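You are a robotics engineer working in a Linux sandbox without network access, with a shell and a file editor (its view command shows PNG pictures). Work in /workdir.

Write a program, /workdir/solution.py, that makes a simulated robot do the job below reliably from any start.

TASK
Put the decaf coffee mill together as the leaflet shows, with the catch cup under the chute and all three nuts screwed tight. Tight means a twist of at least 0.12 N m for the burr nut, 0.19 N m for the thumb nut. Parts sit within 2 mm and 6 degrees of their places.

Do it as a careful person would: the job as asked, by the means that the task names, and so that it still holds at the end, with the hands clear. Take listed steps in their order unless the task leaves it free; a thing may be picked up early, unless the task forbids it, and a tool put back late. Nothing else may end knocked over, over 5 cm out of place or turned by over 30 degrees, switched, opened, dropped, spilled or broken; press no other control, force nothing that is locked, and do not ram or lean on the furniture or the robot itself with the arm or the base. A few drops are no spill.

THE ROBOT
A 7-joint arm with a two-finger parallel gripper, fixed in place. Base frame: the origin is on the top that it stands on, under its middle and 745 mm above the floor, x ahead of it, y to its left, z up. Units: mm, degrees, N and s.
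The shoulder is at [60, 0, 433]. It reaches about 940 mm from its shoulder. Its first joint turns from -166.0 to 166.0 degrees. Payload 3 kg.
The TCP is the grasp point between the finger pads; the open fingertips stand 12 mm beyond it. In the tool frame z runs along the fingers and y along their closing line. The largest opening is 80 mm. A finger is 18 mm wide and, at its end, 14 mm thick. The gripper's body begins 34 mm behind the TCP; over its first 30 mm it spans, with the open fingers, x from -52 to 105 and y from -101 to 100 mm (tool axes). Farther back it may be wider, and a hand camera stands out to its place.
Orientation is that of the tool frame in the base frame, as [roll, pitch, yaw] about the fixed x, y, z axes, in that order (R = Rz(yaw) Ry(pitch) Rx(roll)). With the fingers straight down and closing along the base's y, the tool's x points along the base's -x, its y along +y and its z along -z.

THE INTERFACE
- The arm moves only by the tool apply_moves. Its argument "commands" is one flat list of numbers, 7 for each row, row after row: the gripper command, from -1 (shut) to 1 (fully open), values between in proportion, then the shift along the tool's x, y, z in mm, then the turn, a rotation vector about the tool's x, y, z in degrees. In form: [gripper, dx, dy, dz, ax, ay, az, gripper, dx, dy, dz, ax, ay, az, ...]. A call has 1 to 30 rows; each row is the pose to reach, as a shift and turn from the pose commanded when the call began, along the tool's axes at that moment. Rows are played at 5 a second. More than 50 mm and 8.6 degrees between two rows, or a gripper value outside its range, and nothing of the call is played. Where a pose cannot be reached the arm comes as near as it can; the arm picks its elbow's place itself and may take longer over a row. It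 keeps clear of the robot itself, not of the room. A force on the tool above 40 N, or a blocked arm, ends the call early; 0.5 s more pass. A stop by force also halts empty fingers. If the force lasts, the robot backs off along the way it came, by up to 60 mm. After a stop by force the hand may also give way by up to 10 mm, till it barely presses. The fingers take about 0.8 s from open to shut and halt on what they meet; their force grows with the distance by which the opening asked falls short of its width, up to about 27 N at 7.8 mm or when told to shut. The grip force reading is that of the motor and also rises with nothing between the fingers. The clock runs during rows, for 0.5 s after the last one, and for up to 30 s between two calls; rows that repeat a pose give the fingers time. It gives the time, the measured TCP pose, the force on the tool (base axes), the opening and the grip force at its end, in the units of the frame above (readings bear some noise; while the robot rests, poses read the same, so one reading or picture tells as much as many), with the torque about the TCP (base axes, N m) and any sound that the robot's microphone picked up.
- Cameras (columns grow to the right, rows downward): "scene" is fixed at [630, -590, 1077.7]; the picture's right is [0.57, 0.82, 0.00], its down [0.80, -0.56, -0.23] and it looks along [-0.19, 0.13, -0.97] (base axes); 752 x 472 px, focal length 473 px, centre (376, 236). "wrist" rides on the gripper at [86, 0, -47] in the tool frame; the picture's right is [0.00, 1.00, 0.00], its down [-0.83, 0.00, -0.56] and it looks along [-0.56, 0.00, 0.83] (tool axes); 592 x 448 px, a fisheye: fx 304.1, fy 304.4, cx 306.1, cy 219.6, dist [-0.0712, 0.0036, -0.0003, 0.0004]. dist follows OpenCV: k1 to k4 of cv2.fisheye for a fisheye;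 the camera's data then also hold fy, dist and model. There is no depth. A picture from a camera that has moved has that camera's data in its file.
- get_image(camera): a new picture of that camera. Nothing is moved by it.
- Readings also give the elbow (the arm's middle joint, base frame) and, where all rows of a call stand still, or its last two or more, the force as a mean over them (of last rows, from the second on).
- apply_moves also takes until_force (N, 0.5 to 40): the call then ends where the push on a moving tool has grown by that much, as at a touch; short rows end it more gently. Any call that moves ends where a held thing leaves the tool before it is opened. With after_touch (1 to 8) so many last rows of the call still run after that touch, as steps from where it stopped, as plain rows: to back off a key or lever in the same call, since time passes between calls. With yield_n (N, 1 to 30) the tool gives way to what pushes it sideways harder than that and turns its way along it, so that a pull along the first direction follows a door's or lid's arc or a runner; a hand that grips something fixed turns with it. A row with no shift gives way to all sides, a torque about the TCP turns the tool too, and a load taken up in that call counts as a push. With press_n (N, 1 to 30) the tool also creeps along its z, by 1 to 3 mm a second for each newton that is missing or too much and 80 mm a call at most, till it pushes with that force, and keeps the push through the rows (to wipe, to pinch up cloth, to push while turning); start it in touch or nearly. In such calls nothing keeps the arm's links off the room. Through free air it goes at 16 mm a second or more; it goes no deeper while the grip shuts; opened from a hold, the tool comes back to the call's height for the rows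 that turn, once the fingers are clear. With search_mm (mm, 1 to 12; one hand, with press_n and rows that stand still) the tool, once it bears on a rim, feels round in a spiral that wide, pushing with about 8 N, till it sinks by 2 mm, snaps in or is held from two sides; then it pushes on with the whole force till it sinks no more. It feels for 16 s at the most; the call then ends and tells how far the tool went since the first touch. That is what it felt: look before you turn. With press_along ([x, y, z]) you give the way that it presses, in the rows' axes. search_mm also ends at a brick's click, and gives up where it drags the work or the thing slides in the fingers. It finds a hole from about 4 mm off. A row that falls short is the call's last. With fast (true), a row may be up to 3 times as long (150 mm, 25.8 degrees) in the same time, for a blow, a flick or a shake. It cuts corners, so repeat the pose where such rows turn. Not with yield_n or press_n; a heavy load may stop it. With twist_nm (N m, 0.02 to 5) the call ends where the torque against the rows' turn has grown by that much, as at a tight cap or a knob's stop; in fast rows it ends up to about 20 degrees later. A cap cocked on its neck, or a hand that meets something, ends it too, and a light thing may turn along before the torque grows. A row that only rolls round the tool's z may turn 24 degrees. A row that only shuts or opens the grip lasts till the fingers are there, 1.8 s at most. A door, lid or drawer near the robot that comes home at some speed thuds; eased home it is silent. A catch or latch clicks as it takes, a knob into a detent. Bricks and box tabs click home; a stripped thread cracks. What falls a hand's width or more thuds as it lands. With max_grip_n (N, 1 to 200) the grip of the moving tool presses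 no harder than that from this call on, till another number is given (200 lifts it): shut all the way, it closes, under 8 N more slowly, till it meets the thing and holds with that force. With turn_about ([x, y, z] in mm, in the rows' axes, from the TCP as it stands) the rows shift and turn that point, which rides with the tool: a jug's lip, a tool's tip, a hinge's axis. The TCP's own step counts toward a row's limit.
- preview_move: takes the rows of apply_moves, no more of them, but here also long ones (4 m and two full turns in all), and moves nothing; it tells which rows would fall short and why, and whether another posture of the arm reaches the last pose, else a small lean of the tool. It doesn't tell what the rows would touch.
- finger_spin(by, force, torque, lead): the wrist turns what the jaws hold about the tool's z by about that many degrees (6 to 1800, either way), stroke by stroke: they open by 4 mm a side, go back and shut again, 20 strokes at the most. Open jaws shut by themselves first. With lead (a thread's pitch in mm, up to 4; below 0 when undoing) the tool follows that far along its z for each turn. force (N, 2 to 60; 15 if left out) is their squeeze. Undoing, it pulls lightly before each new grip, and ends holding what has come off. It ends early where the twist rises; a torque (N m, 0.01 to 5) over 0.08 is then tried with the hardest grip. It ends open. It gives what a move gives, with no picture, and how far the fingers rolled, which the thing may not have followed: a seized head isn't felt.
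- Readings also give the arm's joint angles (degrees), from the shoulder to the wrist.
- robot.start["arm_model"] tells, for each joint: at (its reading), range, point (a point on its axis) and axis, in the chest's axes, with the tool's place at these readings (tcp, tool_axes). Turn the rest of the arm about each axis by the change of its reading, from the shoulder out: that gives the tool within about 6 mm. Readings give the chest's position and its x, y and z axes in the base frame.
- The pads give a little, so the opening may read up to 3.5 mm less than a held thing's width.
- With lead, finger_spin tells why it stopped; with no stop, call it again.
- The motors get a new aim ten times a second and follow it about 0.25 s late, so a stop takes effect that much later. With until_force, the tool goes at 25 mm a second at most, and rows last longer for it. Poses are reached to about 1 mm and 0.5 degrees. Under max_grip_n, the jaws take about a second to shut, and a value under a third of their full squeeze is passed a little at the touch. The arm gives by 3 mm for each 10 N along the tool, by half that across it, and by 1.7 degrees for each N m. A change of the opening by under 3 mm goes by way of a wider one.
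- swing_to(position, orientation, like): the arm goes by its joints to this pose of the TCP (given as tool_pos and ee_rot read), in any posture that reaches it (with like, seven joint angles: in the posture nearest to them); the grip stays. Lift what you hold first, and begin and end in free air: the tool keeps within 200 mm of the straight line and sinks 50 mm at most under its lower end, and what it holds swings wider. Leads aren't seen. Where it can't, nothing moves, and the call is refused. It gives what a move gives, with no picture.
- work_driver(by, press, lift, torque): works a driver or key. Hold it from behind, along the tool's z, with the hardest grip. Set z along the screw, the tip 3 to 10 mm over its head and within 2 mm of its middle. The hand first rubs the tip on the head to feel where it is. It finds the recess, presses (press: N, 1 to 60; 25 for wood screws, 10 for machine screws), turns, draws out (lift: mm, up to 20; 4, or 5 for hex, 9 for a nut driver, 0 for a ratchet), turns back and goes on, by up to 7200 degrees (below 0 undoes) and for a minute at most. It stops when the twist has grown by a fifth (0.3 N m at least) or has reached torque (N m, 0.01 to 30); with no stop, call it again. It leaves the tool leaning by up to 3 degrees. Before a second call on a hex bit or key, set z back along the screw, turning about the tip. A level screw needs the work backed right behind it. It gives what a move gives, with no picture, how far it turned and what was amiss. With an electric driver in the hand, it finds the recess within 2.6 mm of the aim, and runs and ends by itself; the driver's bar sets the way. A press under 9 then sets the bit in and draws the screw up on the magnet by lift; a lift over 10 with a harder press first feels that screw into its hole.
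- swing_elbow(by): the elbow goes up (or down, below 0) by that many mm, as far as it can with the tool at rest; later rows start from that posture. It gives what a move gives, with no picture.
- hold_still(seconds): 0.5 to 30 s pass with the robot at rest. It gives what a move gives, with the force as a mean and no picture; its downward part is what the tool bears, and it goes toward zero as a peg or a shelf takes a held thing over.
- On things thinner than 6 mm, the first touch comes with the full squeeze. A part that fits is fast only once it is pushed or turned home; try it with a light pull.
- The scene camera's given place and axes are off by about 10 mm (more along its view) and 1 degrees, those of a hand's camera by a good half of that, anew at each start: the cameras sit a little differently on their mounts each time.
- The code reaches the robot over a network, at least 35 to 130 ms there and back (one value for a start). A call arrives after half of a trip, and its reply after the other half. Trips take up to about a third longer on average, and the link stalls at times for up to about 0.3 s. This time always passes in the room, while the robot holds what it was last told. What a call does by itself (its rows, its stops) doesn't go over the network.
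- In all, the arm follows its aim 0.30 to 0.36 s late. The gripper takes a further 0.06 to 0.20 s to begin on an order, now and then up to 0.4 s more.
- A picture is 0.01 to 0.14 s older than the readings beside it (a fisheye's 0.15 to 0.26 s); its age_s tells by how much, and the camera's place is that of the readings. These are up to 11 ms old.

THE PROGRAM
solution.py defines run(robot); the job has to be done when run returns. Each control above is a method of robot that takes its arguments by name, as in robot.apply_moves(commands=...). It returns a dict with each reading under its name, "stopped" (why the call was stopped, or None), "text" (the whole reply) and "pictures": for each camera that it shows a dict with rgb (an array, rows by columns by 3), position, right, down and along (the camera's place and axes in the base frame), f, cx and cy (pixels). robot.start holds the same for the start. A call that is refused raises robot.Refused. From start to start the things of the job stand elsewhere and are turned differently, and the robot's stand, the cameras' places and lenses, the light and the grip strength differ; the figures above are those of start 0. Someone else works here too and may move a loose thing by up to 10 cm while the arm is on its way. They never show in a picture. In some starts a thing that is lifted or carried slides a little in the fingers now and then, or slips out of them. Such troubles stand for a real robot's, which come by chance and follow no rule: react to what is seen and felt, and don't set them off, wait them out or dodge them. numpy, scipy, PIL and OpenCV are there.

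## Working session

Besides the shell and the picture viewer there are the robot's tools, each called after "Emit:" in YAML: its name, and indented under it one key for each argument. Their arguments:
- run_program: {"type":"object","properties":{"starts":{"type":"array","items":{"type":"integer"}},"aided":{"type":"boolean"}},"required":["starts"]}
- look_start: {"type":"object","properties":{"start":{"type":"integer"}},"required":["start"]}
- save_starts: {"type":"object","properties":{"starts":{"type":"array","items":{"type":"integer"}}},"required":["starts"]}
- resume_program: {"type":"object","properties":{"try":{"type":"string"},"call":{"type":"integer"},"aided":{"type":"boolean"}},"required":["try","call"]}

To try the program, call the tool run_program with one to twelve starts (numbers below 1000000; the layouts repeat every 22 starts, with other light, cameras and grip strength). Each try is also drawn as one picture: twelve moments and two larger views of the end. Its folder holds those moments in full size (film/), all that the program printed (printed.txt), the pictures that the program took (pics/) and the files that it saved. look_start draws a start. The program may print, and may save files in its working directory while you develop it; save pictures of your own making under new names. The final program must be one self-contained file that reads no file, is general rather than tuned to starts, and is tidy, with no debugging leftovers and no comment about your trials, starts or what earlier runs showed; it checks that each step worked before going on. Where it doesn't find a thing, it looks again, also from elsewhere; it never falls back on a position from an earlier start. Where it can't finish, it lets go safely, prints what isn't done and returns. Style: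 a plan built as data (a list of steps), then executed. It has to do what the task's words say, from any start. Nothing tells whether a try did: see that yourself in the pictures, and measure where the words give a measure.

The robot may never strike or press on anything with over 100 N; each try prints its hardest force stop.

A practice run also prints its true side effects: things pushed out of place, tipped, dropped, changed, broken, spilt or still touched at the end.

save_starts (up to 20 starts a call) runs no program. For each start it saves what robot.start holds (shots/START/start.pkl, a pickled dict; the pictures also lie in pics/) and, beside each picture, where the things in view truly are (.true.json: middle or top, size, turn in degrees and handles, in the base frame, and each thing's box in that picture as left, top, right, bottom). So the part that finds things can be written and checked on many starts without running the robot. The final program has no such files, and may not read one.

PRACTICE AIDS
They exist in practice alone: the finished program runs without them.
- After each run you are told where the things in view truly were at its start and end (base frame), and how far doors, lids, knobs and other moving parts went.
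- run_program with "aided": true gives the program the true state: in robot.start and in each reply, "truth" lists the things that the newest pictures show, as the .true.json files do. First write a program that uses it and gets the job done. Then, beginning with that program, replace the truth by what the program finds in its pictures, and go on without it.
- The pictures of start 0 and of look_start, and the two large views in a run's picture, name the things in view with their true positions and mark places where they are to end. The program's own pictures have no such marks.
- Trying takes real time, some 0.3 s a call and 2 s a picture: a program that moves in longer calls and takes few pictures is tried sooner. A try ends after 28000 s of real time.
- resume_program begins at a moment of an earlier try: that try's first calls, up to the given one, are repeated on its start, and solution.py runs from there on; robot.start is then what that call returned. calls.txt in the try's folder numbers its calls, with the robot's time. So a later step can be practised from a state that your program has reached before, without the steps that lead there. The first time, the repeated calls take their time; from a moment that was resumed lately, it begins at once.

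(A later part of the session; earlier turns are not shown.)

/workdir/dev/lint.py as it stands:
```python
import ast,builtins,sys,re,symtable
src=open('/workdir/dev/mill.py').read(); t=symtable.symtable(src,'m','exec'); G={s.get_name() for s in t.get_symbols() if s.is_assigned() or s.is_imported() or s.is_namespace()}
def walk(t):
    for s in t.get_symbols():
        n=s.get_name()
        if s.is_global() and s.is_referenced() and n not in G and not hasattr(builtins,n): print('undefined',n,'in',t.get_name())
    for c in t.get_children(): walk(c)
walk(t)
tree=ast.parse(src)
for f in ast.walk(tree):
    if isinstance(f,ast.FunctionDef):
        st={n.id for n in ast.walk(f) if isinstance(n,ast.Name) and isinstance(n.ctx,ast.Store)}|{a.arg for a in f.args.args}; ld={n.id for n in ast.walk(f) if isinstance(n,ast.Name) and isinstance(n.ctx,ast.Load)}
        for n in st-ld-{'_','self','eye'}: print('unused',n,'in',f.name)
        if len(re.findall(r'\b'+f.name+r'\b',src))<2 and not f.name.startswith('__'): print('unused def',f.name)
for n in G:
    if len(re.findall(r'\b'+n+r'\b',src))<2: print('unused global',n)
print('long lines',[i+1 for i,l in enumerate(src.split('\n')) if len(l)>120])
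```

Emit:
run_program:
  starts: [165,166,167,168,169,170,171,172,173,174,175]

```text
start 165: the program ran to its end; ended at 1832 s after 727 calls; force stops 0; side effects: none; picture: runs/048_start165/film.png
truly, at the start (base frame, mm): catch cup middle [783.0, -181.0, 43.0], turned 166.0 degrees; sweeper wheel middle [680.0, -32.0, 20.0], turned -46.0 degrees; cone burr middle [368.0, 51.0, 22.0], turned -160.0 degrees; burr chamber middle [689.0, -320.0, 28.0], turned 21.0 degrees; ring burr middle [540.0, -265.0, 23.0], turned 179.0 degrees; bridge plate middle [315.0, 18.0, 28.0], turned 135.0 degrees; spring middle [417.0, 109.0, 35.0], turned 137.0 degrees; spring middle [547.0, 109.0, 35.0], turned 70.0 degrees; hopper middle [237.0, 110.0, 52.0], turned 135.0 degrees; hopper lid middle [303.0, 189.0, 28.0], turned 152.0 degrees; burr nut middle [588.0, -155.0, 20.0], turned -64.0 degrees; thumb nut middle [364.0, 250.0, 19.0], turned -8.0 degrees; thumb nut middle [237.0, 235.0, 7.0], turned -40.0 degrees
truly, at the end (base frame, mm): catch cup middle [490.0, -41.0, 58.0], turned -150.0 degrees; burr chamber middle [451.0, -80.0, 136.0], turned 134.0 degrees; bridge plate middle [439.0, -92.0, 170.0], turned -45.0 degrees; hopper middle [440.0, -93.0, 206.0], turned 105.0 degrees; hopper lid middle [439.0, -93.0, 254.0], turned -163.0 degrees; thumb nut middle [470.0, -124.0, 181.0], turned -31.0 degrees; thumb nut middle [407.0, -61.0, 181.0], turned -148.0 degrees; mill base middle [460.0, -70.0, 100.0], turned 135.0 degrees; blue parts board middle [488.0, -43.0, 14.0], turned 135.0 degrees; coffee mill leaflet middle [345.0, -364.0, 133.0], turned 137.0 degrees
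Done: set the catch cup into its ring
Done: slide the sweeper wheel onto the shaft
Done: slide the cone burr onto the shaft
Done: screw the burr nut onto the shaft
Done: set the burr chamber on, its chute over the cup
Done: set the ring burr into the chamber
Done: slide a spring onto the left post
Done: slide a spring onto the right post
Done: slide the bridge plate onto both posts
Done: screw a thumb nut onto the left post
Done: screw a thumb nut onto the right post
Done: set the hopper into the bridge plate
Done: put the lid on the hopper

start 166: the program ran to its end; ended at 1854 s after 752 calls; force stops 0; side effects: none; picture: runs/048_start166/film.png
truly, at the start (base frame, mm): catch cup middle [654.0, 237.0, 43.0], turned 96.0 degrees; sweeper wheel middle [689.0, 460.0, 20.0], turned 34.0 degrees; cone burr middle [612.0, 481.0, 15.0], turned 95.0 degrees; burr chamber middle [520.0, 244.0, 28.0], turned 95.0 degrees; ring burr middle [691.0, 352.0, 23.0], turned 161.0 degrees; bridge plate middle [210.0, 235.0, 28.0], turned 180.0 degrees; spring middle [443.0, 447.0, 35.0], turned -178.0 degrees; spring middle [259.0, 362.0, 35.0], turned 156.0 degrees; hopper middle [240.0, 136.0, 40.0], turned 34.0 degrees; hopper lid middle [2.0, 397.0, 22.0], turned 102.0 degrees; burr nut middle [499.0, 444.0, 20.0], turned -137.0 degrees; thumb nut middle [334.0, 474.0, 12.0], turned 157.0 degrees; thumb nut middle [187.0, 340.0, 19.0], turned 56.0 degrees; mill base middle [375.0, 276.0, 100.0], turned 180.0 degrees; blue parts board middle [375.0, 315.0, 14.0], turned 180.0 degrees
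truly, at the end (base frame, mm): catch cup middle [376.0, 317.0, 58.0], turned 156.0 degrees; burr chamber middle [375.0, 262.0, 136.0], turned 179.0 degrees; bridge plate middle [376.0, 246.0, 170.0], turned 180.0 degrees; spring middle [332.0, 245.0, 143.0], turned 32.0 degrees; hopper middle [376.0, 245.0, 206.0], turned 64.0 degrees; hopper lid middle [375.0, 245.0, 254.0], turned 131.0 degrees; thumb nut middle [331.0, 245.0, 181.0], turned 150.0 degrees; thumb nut middle [419.0, 245.0, 181.0], turned -174.0 degrees; mill base middle [375.0, 276.0, 100.0], turned 180.0 degrees; blue parts board middle [375.0, 315.0, 14.0], turned 180.0 degrees
Done: set the catch cup into its ring
Done: slide the sweeper wheel onto the shaft
Trouble: the cone burr is no longer where it was
Done: slide the cone burr onto the shaft
Done: screw the burr nut onto the shaft
Done: set the burr chamber on, its chute over the cup
Done: set the ring burr into the chamber
Done: slide a spring onto the left post
Done: slide a spring onto the right post
Done: slide the bridge plate onto both posts
Done: screw a thumb nut onto the left post
Done: screw a thumb nut onto the right post
Done: set the hopper into the bridge plate
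Done: put the lid on the hopper

start 167: the program ran to its end; ended at 2220 s after 926 calls; force stops 0; side effects: none; picture: runs/048_start167/film.png
truly, at the start (base frame, mm): catch cup middle [293.0, -690.0, 43.0], turned -87.0 degrees; sweeper wheel middle [435.0, -685.0, 20.0], turned -70.0 degrees; cone burr middle [477.0, -255.0, 16.0], turned 123.0 degrees; burr chamber middle [448.0, -457.0, 28.0], turned -152.0 degrees; ring burr middle [421.0, -349.0, 23.0], turned 106.0 degrees; bridge plate middle [235.0, -210.0, 28.0], turned 90.0 degrees; spring middle [261.0, -63.0, 35.0], turned 162.0 degrees; spring middle [310.0, -80.0, 35.0], turned 145.0 degrees; hopper middle [410.0, 49.0, 28.0], turned 179.0 degrees; hopper lid middle [332.0, -16.0, 25.0], turned 97.0 degrees; burr nut middle [209.0, -504.0, 20.0], turned 4.0 degrees; thumb nut middle [406.0, -116.0, 19.0], turned -42.0 degrees; thumb nut middle [151.0, -363.0, 7.0], turned 172.0 degrees; mill base middle [276.0, -375.0, 100.0], turned 90.0 degrees; blue parts board middle [315.0, -375.0, 14.0], turned 90.0 degrees
truly, at the end (base frame, mm): catch cup middle [317.0, -375.0, 58.0], turned -162.0 degrees; burr chamber middle [264.0, -375.0, 136.0], turned 89.0 degrees; bridge plate middle [246.0, -374.0, 170.0], turned 90.0 degrees; spring middle [245.0, -331.0, 143.0], turned 88.0 degrees; hopper middle [246.0, -374.0, 206.0], turned -162.0 degrees; hopper lid middle [247.0, -374.0, 254.0], turned 111.0 degrees; thumb nut middle [245.0, -418.0, 181.0], turned 116.0 degrees; thumb nut middle [246.0, -330.0, 181.0], turned -159.0 degrees; mill base middle [276.0, -375.0, 100.0], turned 90.0 degrees; blue parts board middle [315.0, -375.0, 14.0], turned 90.0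 degrees
Trouble: the catch cup slipped out of the fingers
Done: set the catch cup into its ring
Done: slide the sweeper wheel onto the shaft
Done: slide the cone burr onto the shaft
Done: screw the burr nut onto the shaft
Done: set the burr chamber on, its chute over the cup
Done: set the ring burr into the chamber
Done: slide a spring onto the left post
Done: slide a spring onto the right post
Done: slide the bridge plate onto both posts
Done: screw a thumb nut onto the left post
Trouble: the hand met something on its way to the thumb nut
Done: screw a thumb nut onto the right post
Done: set the hopper into the bridge plate
Done: put the lid on the hopper

start 168: the program ran to its end; ended at 1965 s after 810 calls; force stops 0; side effects: none; picture: runs/048_start168/film.png
truly, at the start (base frame, mm): catch cup middle [404.0, -744.0, 43.0], turned 161.0 degrees; sweeper wheel middle [408.0, -537.0, 20.0], turned 144.0 degrees; cone burr middle [217.0, -732.0, 22.0], turned -81.0 degrees; burr chamber middle [301.0, -683.0, 28.0], turned -109.0 degrees; ring burr middle [175.0, -660.0, 23.0], turned 115.0 degrees; bridge plate middle [185.0, -260.0, 28.0], turned 90.0 degrees; spring middle [370.0, -262.0, 35.0], turned 63.0 degrees; spring middle [249.0, -54.0, 23.0], turned -56.0 degrees; hopper middle [263.0, -296.0, 52.0], turned 94.0 degrees; hopper lid middle [399.0, -115.0, 28.0], turned 44.0 degrees; burr nut middle [428.0, -379.0, 8.0], turned -144.0 degrees; thumb nut middle [357.0, -379.0, 19.0], turned -133.0 degrees; thumb nut middle [90.0, -298.0, 7.0], turned -22.0 degrees; mill base middle [226.0, -425.0, 100.0], turned 90.0 degrees; coffee mill leaflet middle [-47.0, -698.0, 133.0], turned 101.0 degrees; blue parts board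 middle [265.0, -425.0, 14.0], turned 90.0 degrees
truly, at the end (base frame, mm): catch cup middle [267.0, -426.0, 58.0], turned 26.0 degrees; burr chamber middle [213.0, -424.0, 136.0], turned 90.0 degrees; bridge plate middle [195.0, -425.0, 170.0], turned 90.0 degrees; spring middle [195.0, -381.0, 143.0], turned -31.0 degrees; hopper middle [195.0, -425.0, 206.0], turned 154.0 degrees; hopper lid middle [195.0, -425.0, 254.0], turned -47.0 degrees; thumb nut middle [195.0, -381.0, 181.0], turned -53.0 degrees; thumb nut middle [194.0, -469.0, 181.0], turned 175.0 degrees; mill base middle [226.0, -425.0, 100.0], turned 90.0 degrees; blue parts board middle [265.0, -425.0, 14.0], turned 90.0 degrees
Done: set the catch cup into its ring
Done: slide the sweeper wheel onto the shaft
Done: slide the cone burr onto the shaft
Done: screw the burr nut onto the shaft
Done: set the burr chamber on, its chute over the cup
Done: set the ring burr into the chamber
Done: slide a spring onto the left post
Done: slide a spring onto the right post
Done: slide the bridge plate onto both posts
Trouble: the held thing left the tool
Done: screw a thumb nut onto the left post
Done: screw a thumb nut onto the right post
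Trouble: the hopper sits askew in the fingers
Done: set the hopper into the bridge plate
Done: put the lid on the hopper

start 169: the program ran to its end; ended at 1880 s after 720 calls; force stops 0; side effects: none; picture: runs/048_start169/film.png
truly, at the start (base frame, mm): catch cup middle [574.0, 268.0, 43.0], turned 23.0 degrees; sweeper wheel middle [524.0, 478.0, 15.0], turned -125.0 degrees; cone burr middle [478.0, 287.0, 22.0], turned -74.0 degrees; burr chamber middle [677.0, 286.0, 28.0], turned -110.0 degrees; ring burr middle [657.0, 463.0, 23.0], turned -14.0 degrees; bridge plate middle [210.0, 235.0, 28.0], turned 180.0 degrees; spring middle [229.0, 455.0, 35.0], turned -174.0 degrees; spring middle [367.0, 385.0, 35.0], turned 66.0 degrees; hopper middle [-36.0, 308.0, 28.0], turned -64.0 degrees; hopper lid middle [75.0, 473.0, 25.0], turned 35.0 degrees; burr nut middle [268.0, 464.0, 20.0], turned -85.0 degrees; thumb nut middle [206.0, 138.0, 7.0], turned 115.0 degrees; thumb nut middle [394.0, 487.0, 7.0], turned -146.0 degrees; mill base middle [375.0, 276.0, 100.0], turned 180.0 degrees; blue parts board middle [375.0, 315.0, 14.0], turned 180.0 degrees
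truly, at the end (base frame, mm): catch cup middle [376.0, 317.0, 58.0], turned 67.0 degrees; burr chamber middle [375.0, 263.0, 136.0], turned 180.0 degrees; ring burr middle [375.0, 246.0, 155.0], turned 31.0 degrees; bridge plate middle [375.0, 246.0, 170.0], turned 180.0 degrees; spring middle [419.0, 245.0, 143.0], turned 124.0 degrees; hopper middle [374.0, 245.0, 206.0], turned -93.0 degrees; hopper lid middle [375.0, 245.0, 254.0], turned 172.0 degrees; thumb nut middle [419.0, 245.0, 180.0], turned 3.0 degrees; thumb nut middle [331.0, 245.0, 181.0], turned 34.0 degrees; mill base middle [375.0, 276.0, 100.0], turned 180.0 degrees; blue parts board middle [375.0, 315.0, 14.0], turned 180.0 degrees; coffee mill leaflet middle [631.0, 10.0, 133.0], turned -168.0 degrees
Done: set the catch cup into its ring
Done: slide the sweeper wheel onto the shaft
Done: slide the cone burr onto the shaft
Done: screw the burr nut onto the shaft
Done: set the burr chamber on, its chute over the cup
Done: set the ring burr into the chamber
Done: slide a spring onto the left post
Done: slide a spring onto the right post
Done: slide the bridge plate onto both posts
Done: screw a thumb nut onto the left post
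Done: screw a thumb nut onto the right post
Done: set the hopper into the bridge plate
Done: put the lid on the hopper

start 170: the program ran to its end; ended at 2617 s after 1049 calls; force stops 0; side effects: none; picture: runs/048_start170/film.png
truly, at the start (base frame, mm): catch cup middle [480.0, 309.0, 43.0], turned 138.0 degrees; sweeper wheel middle [437.0, 257.0, 20.0], turned -36.0 degrees; cone burr middle [236.0, 243.0, 22.0], turned 161.0 degrees; burr chamber middle [316.0, 92.0, 28.0], turned 123.0 degrees; ring burr middle [184.0, 330.0, 23.0], turned -105.0 degrees; bridge plate middle [442.0, 534.0, 28.0], turned 45.0 degrees; spring middle [561.0, 303.0, 23.0], turned 135.0 degrees; spring middle [386.0, 610.0, 7.0], turned 11.0 degrees; hopper middle [289.0, 584.0, 28.0], turned -132.0 degrees; hopper lid middle [658.0, 513.0, 28.0], turned 13.0 degrees; thumb nut middle [411.0, 651.0, 7.0], turned 167.0 degrees; thumb nut middle [562.0, 627.0, 19.0], turned 179.0 degrees
truly, at the end (base frame, mm): catch cup middle [384.0, 359.0, 58.0], turned 62.0 degrees; burr chamber middle [345.0, 398.0, 136.0], turned 45.0 degrees; ring burr middle [333.0, 410.0, 155.0], turned 89.0 degrees; bridge plate middle [334.0, 410.0, 170.0], turned 45.0 degrees; spring middle [364.0, 441.0, 143.0], turned -30.0 degrees; hopper middle [334.0, 411.0, 206.0], turned -64.0 degrees; hopper lid middle [333.0, 410.0, 254.0], turned -153.0 degrees; thumb nut middle [364.0, 442.0, 181.0], turned 69.0 degrees; thumb nut middle [302.0, 380.0, 181.0], turned -2.0 degrees; mill base middle [355.0, 389.0, 100.0], turned 45.0 degrees; blue parts board middle [382.0, 361.0, 14.0], turned 45.0 degrees
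Done: set the catch cup into its ring
Done: slide the sweeper wheel onto the shaft
Done: slide the cone burr onto the shaft
Done: screw the burr nut onto the shaft
Done: set the burr chamber on, its chute over the cup
Done: set the ring burr into the chamber
Done: slide a spring onto the left post
Done: slide a spring onto the right post
Done: slide the bridge plate onto both posts
Done: screw a thumb nut onto the left post
Trouble: the thumb nut slipped out of the fingers
Done: screw a thumb nut onto the right post
Done: set the hopper into the bridge plate
Done: put the lid on the hopper

start 171: the program ran to its end; ended at 1915 s after 745 calls; force stops 0; side effects: none; picture: runs/048_start171/film.png
truly, at the start (base frame, mm): catch cup middle [318.0, -666.0, 43.0], turned 101.0 degrees; sweeper wheel middle [163.0, -563.0, 20.0], turned -70.0 degrees; cone burr middle [323.0, -764.0, 22.0], turned -82.0 degrees; burr chamber middle [229.0, -748.0, 28.0], turned 82.0 degrees; ring burr middle [229.0, -667.0, 23.0], turned 8.0 degrees; bridge plate middle [185.0, -260.0, 28.0], turned 90.0 degrees; spring middle [242.0, -137.0, 35.0], turned -146.0 degrees; spring middle [343.0, -374.0, 35.0], turned -128.0 degrees; hopper middle [86.0, -344.0, 40.0], turned 96.0 degrees; hopper lid middle [352.0, -95.0, 28.0], turned -142.0 degrees; burr nut middle [397.0, -668.0, 20.0], turned 59.0 degrees; thumb nut middle [278.0, -521.0, 19.0], turned 143.0 degrees; thumb nut middle [250.0, -42.0, 7.0], turned 112.0 degrees; mill base middle [226.0, -425.0, 100.0], turned 90.0 degrees; coffee mill leaflet middle [-77.0, -591.0, 133.0], turned 86.0 degrees; blue parts board middle [265.0, -425.0, 14.0], turned 90.0 degrees
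truly, at the end (base frame, mm): catch cup middle [267.0, -425.0, 58.0], turned -169.0 degrees; burr chamber middle [212.0, -424.0, 136.0], turned 89.0 degrees; ring burr middle [195.0, -424.0, 155.0], turned -127.0 degrees; bridge plate middle [195.0, -424.0, 170.0], turned 90.0 degrees; hopper middle [195.0, -424.0, 206.0], turned -114.0 degrees; hopper lid middle [194.0, -425.0, 254.0], turned 83.0 degrees; thumb nut middle [194.0, -469.0, 181.0], turned -129.0 degrees; thumb nut middle [195.0, -381.0, 181.0], turned 82.0 degrees; mill base middle [225.0, -425.0, 100.0], turned 90.0 degrees; blue parts board middle [265.0, -425.0, 14.0], turned 90.0 degrees; coffee mill leaflet middle [-77.0, -591.0, 133.0], turned 86.0 degrees
Done: set the catch cup into its ring
Done: slide the sweeper wheel onto the shaft
Done: slide the cone burr onto the shaft
Done: screw the burr nut onto the shaft
Done: set the burr chamber on, its chute over the cup
Done: set the ring burr into the chamber
Done: slide a spring onto the left post
Done: slide a spring onto the right post
Done: slide the bridge plate onto both posts
Done: screw a thumb nut onto the left post
Done: screw a thumb nut onto the right post
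Done: set the hopper into the bridge plate
Done: put the lid on the hopper

start 172: the program ran to its end; ended at 2494 s after 1014 calls; force stops 0; side effects: none; picture: runs/048_start172/film.png
truly, at the start (base frame, mm): catch cup middle [646.0, 319.0, 37.0], turned 90.0 degrees; sweeper wheel middle [461.0, 239.0, 20.0], turned 108.0 degrees; cone burr middle [168.0, 300.0, 22.0], turned 41.0 degrees; burr chamber middle [299.0, 454.0, 28.0], turned 88.0 degrees; ring burr middle [537.0, 263.0, 23.0], turned 151.0 degrees; bridge plate middle [110.0, 235.0, 28.0], turned -180.0 degrees; spring middle [210.0, 461.0, 35.0], turned 97.0 degrees; spring middle [-100.0, 265.0, 7.0], turned 95.0 degrees; hopper middle [-151.0, 349.0, 28.0], turned -74.0 degrees; hopper lid middle [58.0, 487.0, 22.0], turned -105.0 degrees; burr nut middle [472.0, 290.0, 20.0], turned 91.0 degrees; thumb nut middle [254.0, 144.0, 7.0], turned 145.0 degrees; thumb nut middle [-11.0, 434.0, 19.0], turned -12.0 degrees; coffee mill leaflet middle [474.0, -29.0, 133.0], turned -177.0 degrees; mill base middle [275.0, 276.0, 100.0], turned -180.0 degrees; blue parts board middle [275.0, 315.0, 14.0], turned -180.0 degrees
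truly, at the end (base frame, mm): catch cup middle [276.0, 317.0, 58.0], turned -16.0 degrees; burr chamber middle [275.0, 262.0, 136.0], turned 179.0 degrees; bridge plate middle [275.0, 245.0, 170.0], turned 180.0 degrees; hopper middle [275.0, 244.0, 206.0], turned 48.0 degrees; hopper lid middle [276.0, 244.0, 254.0], turned -165.0 degrees; thumb nut middle [319.0, 244.0, 181.0], turned -147.0 degrees; thumb nut middle [231.0, 245.0, 181.0], turned 23.0 degrees; mill base middle [275.0, 275.0, 100.0], turned 180.0 degrees; blue parts board middle [275.0, 315.0, 14.0], turned 180.0 degrees
Done: set the catch cup into its ring
Done: slide the sweeper wheel onto the shaft
Done: slide the cone burr onto the shaft
Done: screw the burr nut onto the shaft
Done: set the burr chamber on, its chute over the cup
Done: set the ring burr into the chamber
Done: slide a spring onto the left post
Done: slide a spring onto the right post
Done: slide the bridge plate onto both posts
Done: screw a thumb nut onto the left post
Done: screw a thumb nut onto the right post
Trouble: the held thing left the tool
Done: set the hopper into the bridge plate
Trouble: the held thing left the tool
Done: put the lid on the hopper

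start 173: the program ran to its end; ended at 2375 s after 988 calls; force stops 0; side effects: none; picture: runs/048_start173/film.png
truly, at the start (base frame, mm): catch cup middle [616.0, 58.0, 43.0], turned -131.0 degrees; sweeper wheel middle [583.0, 164.0, 15.0], turned -152.0 degrees; cone burr middle [567.0, -201.0, 22.0], turned -130.0 degrees; burr chamber middle [526.0, -93.0, 28.0], turned -98.0 degrees; ring burr middle [295.0, -24.0, 17.0], turned 159.0 degrees; bridge plate middle [279.0, 124.0, 28.0], turned 135.0 degrees; spring middle [536.0, 84.0, 35.0], turned -172.0 degrees; spring middle [411.0, 146.0, 35.0], turned -41.0 degrees; hopper middle [201.0, 216.0, 52.0], turned 135.0 degrees; hopper lid middle [374.0, 368.0, 25.0], turned 41.0 degrees; burr nut middle [656.0, -133.0, 20.0], turned -65.0 degrees; thumb nut middle [231.0, 46.0, 7.0], turned 106.0 degrees; thumb nut middle [443.0, 301.0, 10.0], turned -97.0 degrees; mill base middle [425.0, 36.0, 100.0], turned 135.0 degrees; blue parts board middle [453.0, 64.0, 14.0], turned 135.0 degrees
truly, at the end (base frame, mm): catch cup middle [455.0, 66.0, 58.0], turned -86.0 degrees; burr chamber middle [415.0, 27.0, 136.0], turned 134.0 degrees; ring burr middle [402.0, 15.0, 155.0], turned 157.0 degrees; bridge plate middle [403.0, 16.0, 170.0], turned -45.0 degrees; hopper middle [403.0, 15.0, 206.0], turned 90.0 degrees; hopper lid middle [402.0, 15.0, 254.0], turned 173.0 degrees; thumb nut middle [434.0, -16.0, 180.0], turned 102.0 degrees; thumb nut middle [372.0, 46.0, 181.0], turned -38.0 degrees; mill base middle [425.0, 37.0, 100.0], turned 135.0 degrees; blue parts board middle [452.0, 64.0, 14.0], turned 135.0 degrees; coffee mill leaflet middle [397.0, -355.0,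 133.0], turned 127.0 degrees
Done: set the catch cup into its ring
Done: slide the sweeper wheel onto the shaft
Done: slide the cone burr onto the shaft
Trouble: the burr nut is no longer where it was
Done: screw the burr nut onto the shaft
Done: set the burr chamber on, its chute over the cup
Done: set the ring burr into the chamber
Done: slide a spring onto the left post
Done: slide a spring onto the right post
Done: slide the bridge plate onto both posts
Trouble: the thumb nut sits askew in the fingers
Done: screw a thumb nut onto the left post
Trouble: the held thing left the tool
Trouble: the thumb nut slipped out of the fingers
Done: screw a thumb nut onto the right post
Done: set the hopper into the bridge plate
Done: put the lid on the hopper

start 174: the program ran to its end; ended at 1814 s after 699 calls; force stops 0; side effects: none; picture: runs/048_start174/film.png
truly, at the start (base frame, mm): catch cup middle [402.0, 457.0, 43.0], turned -91.0 degrees; sweeper wheel middle [592.0, 420.0, 20.0], turned 90.0 degrees; cone burr middle [297.0, 187.0, 10.0], turned -42.0 degrees; burr chamber middle [574.0, 523.0, 26.0], turned 70.0 degrees; ring burr middle [738.0, 467.0, 18.0], turned 64.0 degrees; bridge plate middle [210.0, 285.0, 28.0], turned -180.0 degrees; spring middle [187.0, 349.0, 35.0], turned 166.0 degrees; spring middle [245.0, 192.0, 23.0], turned -65.0 degrees; hopper middle [191.0, 418.0, 52.0], turned 110.0 degrees; hopper lid middle [62.0, 459.0, 28.0], turned -71.0 degrees; burr nut middle [711.0, 373.0, 20.0], turned -180.0 degrees; thumb nut middle [314.0, 540.0, 7.0], turned -173.0 degrees; thumb nut middle [232.0, 530.0, 7.0], turned 126.0 degrees; mill base middle [375.0, 326.0, 100.0], turned 180.0 degrees; blue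 parts board middle [375.0, 365.0, 14.0], turned 180.0 degrees
truly, at the end (base frame, mm): catch cup middle [375.0, 366.0, 58.0], turned -62.0 degrees; burr chamber middle [374.0, 312.0, 136.0], turned 179.0 degrees; ring burr middle [373.0, 295.0, 155.0], turned -147.0 degrees; bridge plate middle [375.0, 295.0, 170.0], turned 179.0 degrees; hopper middle [375.0, 295.0, 206.0], turned -26.0 degrees; hopper lid middle [375.0, 296.0, 254.0], turned 153.0 degrees; thumb nut middle [331.0, 295.0, 181.0], turned 38.0 degrees; thumb nut middle [419.0, 294.0, 180.0], turned 94.0 degrees; mill base middle [375.0, 326.0, 100.0], turned 179.0 degrees; blue parts board middle [375.0, 365.0, 14.0], turned 180.0 degrees; coffee mill leaflet middle [666.0, 60.0, 133.0], turned 169.0 degrees
Done: set the catch cup into its ring
Done: slide the sweeper wheel onto the shaft
Done: slide the cone burr onto the shaft
Done: screw the burr nut onto the shaft
Done: set the burr chamber on, its chute over the cup
Done: set the ring burr into the chamber
Done: slide a spring onto the left post
Done: slide a spring onto the right post
Done: slide the bridge plate onto both posts
Done: screw a thumb nut onto the left post
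Done: screw a thumb nut onto the right post
Done: set the hopper into the bridge plate
Done: put the lid on the hopper

start 175: the program ran to its end; ended at 2084 s after 854 calls; force stops 0; side effects: none; picture: runs/048_start175/film.png
truly, at the start (base frame, mm): catch cup middle [284.0, -719.0, 43.0], turned 84.0 degrees; sweeper wheel middle [383.0, -518.0, 20.0], turned 25.0 degrees; cone burr middle [154.0, -562.0, 22.0], turned -85.0 degrees; burr chamber middle [405.0, -639.0, 28.0], turned -180.0 degrees; ring burr middle [203.0, -756.0, 23.0], turned 30.0 degrees; bridge plate middle [185.0, -260.0, 28.0], turned 90.0 degrees; spring middle [238.0, -547.0, 35.0], turned 79.0 degrees; spring middle [286.0, -205.0, 35.0], turned -149.0 degrees; hopper middle [230.0, -15.0, 28.0], turned -169.0 degrees; hopper lid middle [358.0, -196.0, 28.0], turned 122.0 degrees; burr nut middle [239.0, -306.0, 20.0], turned 78.0 degrees; thumb nut middle [411.0, -391.0, 19.0], turned 80.0 degrees; thumb nut middle [106.0, -391.0, 12.0], turned -82.0 degrees; mill base middle [226.0, -425.0, 100.0], turned 90.0 degrees; blue parts board middle [265.0, -425.0, 14.0], turned 90.0 degrees
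truly, at the end (base frame, mm): catch cup middle [268.0, -425.0, 58.0], turned -54.0 degrees; burr chamber middle [213.0, -425.0, 136.0], turned 90.0 degrees; ring burr middle [195.0, -425.0, 155.0], turned 174.0 degrees; bridge plate middle [196.0, -426.0, 170.0], turned -90.0 degrees; hopper middle [196.0, -425.0, 206.0], turned -162.0 degrees; hopper lid middle [196.0, -425.0, 254.0], turned -89.0 degrees; thumb nut middle [195.0, -469.0, 181.0], turned -1.0 degrees; thumb nut middle [195.0, -381.0, 181.0], turned 131.0 degrees; mill base middle [226.0, -425.0, 100.0], turned 90.0 degrees; blue parts board middle [265.0, -425.0, 14.0], turned 90.0 degrees
Trouble: the held thing left the tool
Done: set the catch cup into its ring
Done: slide the sweeper wheel onto the shaft
Done: slide the cone burr onto the shaft
Done: screw the burr nut onto the shaft
Done: set the burr chamber on, its chute over the cup
Trouble: the ring burr is no longer where it was
Done: set the ring burr into the chamber
Done: slide a spring onto the left post
Done: slide a spring onto the right post
Done: slide the bridge plate onto both posts
Done: screw a thumb nut onto the left post
Done: screw a thumb nut onto the right post
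Done: set the hopper into the bridge plate
Done: put the lid on the hopper
```

```bash
cd /workdir; cmp solution.py versions/v3.py && echo same; python3 dev/lint.py; wc solution.py; ls runs | tail -15
```

```text
same
long lines []
  2423  14880 125086 solution.py
046_start162
046_start163
046_start164
047_start157
048_start165
048_start166
048_start167
048_start168
048_start169
048_start170
048_start171
048_start172
048_start173
048_start174
048_start175
```

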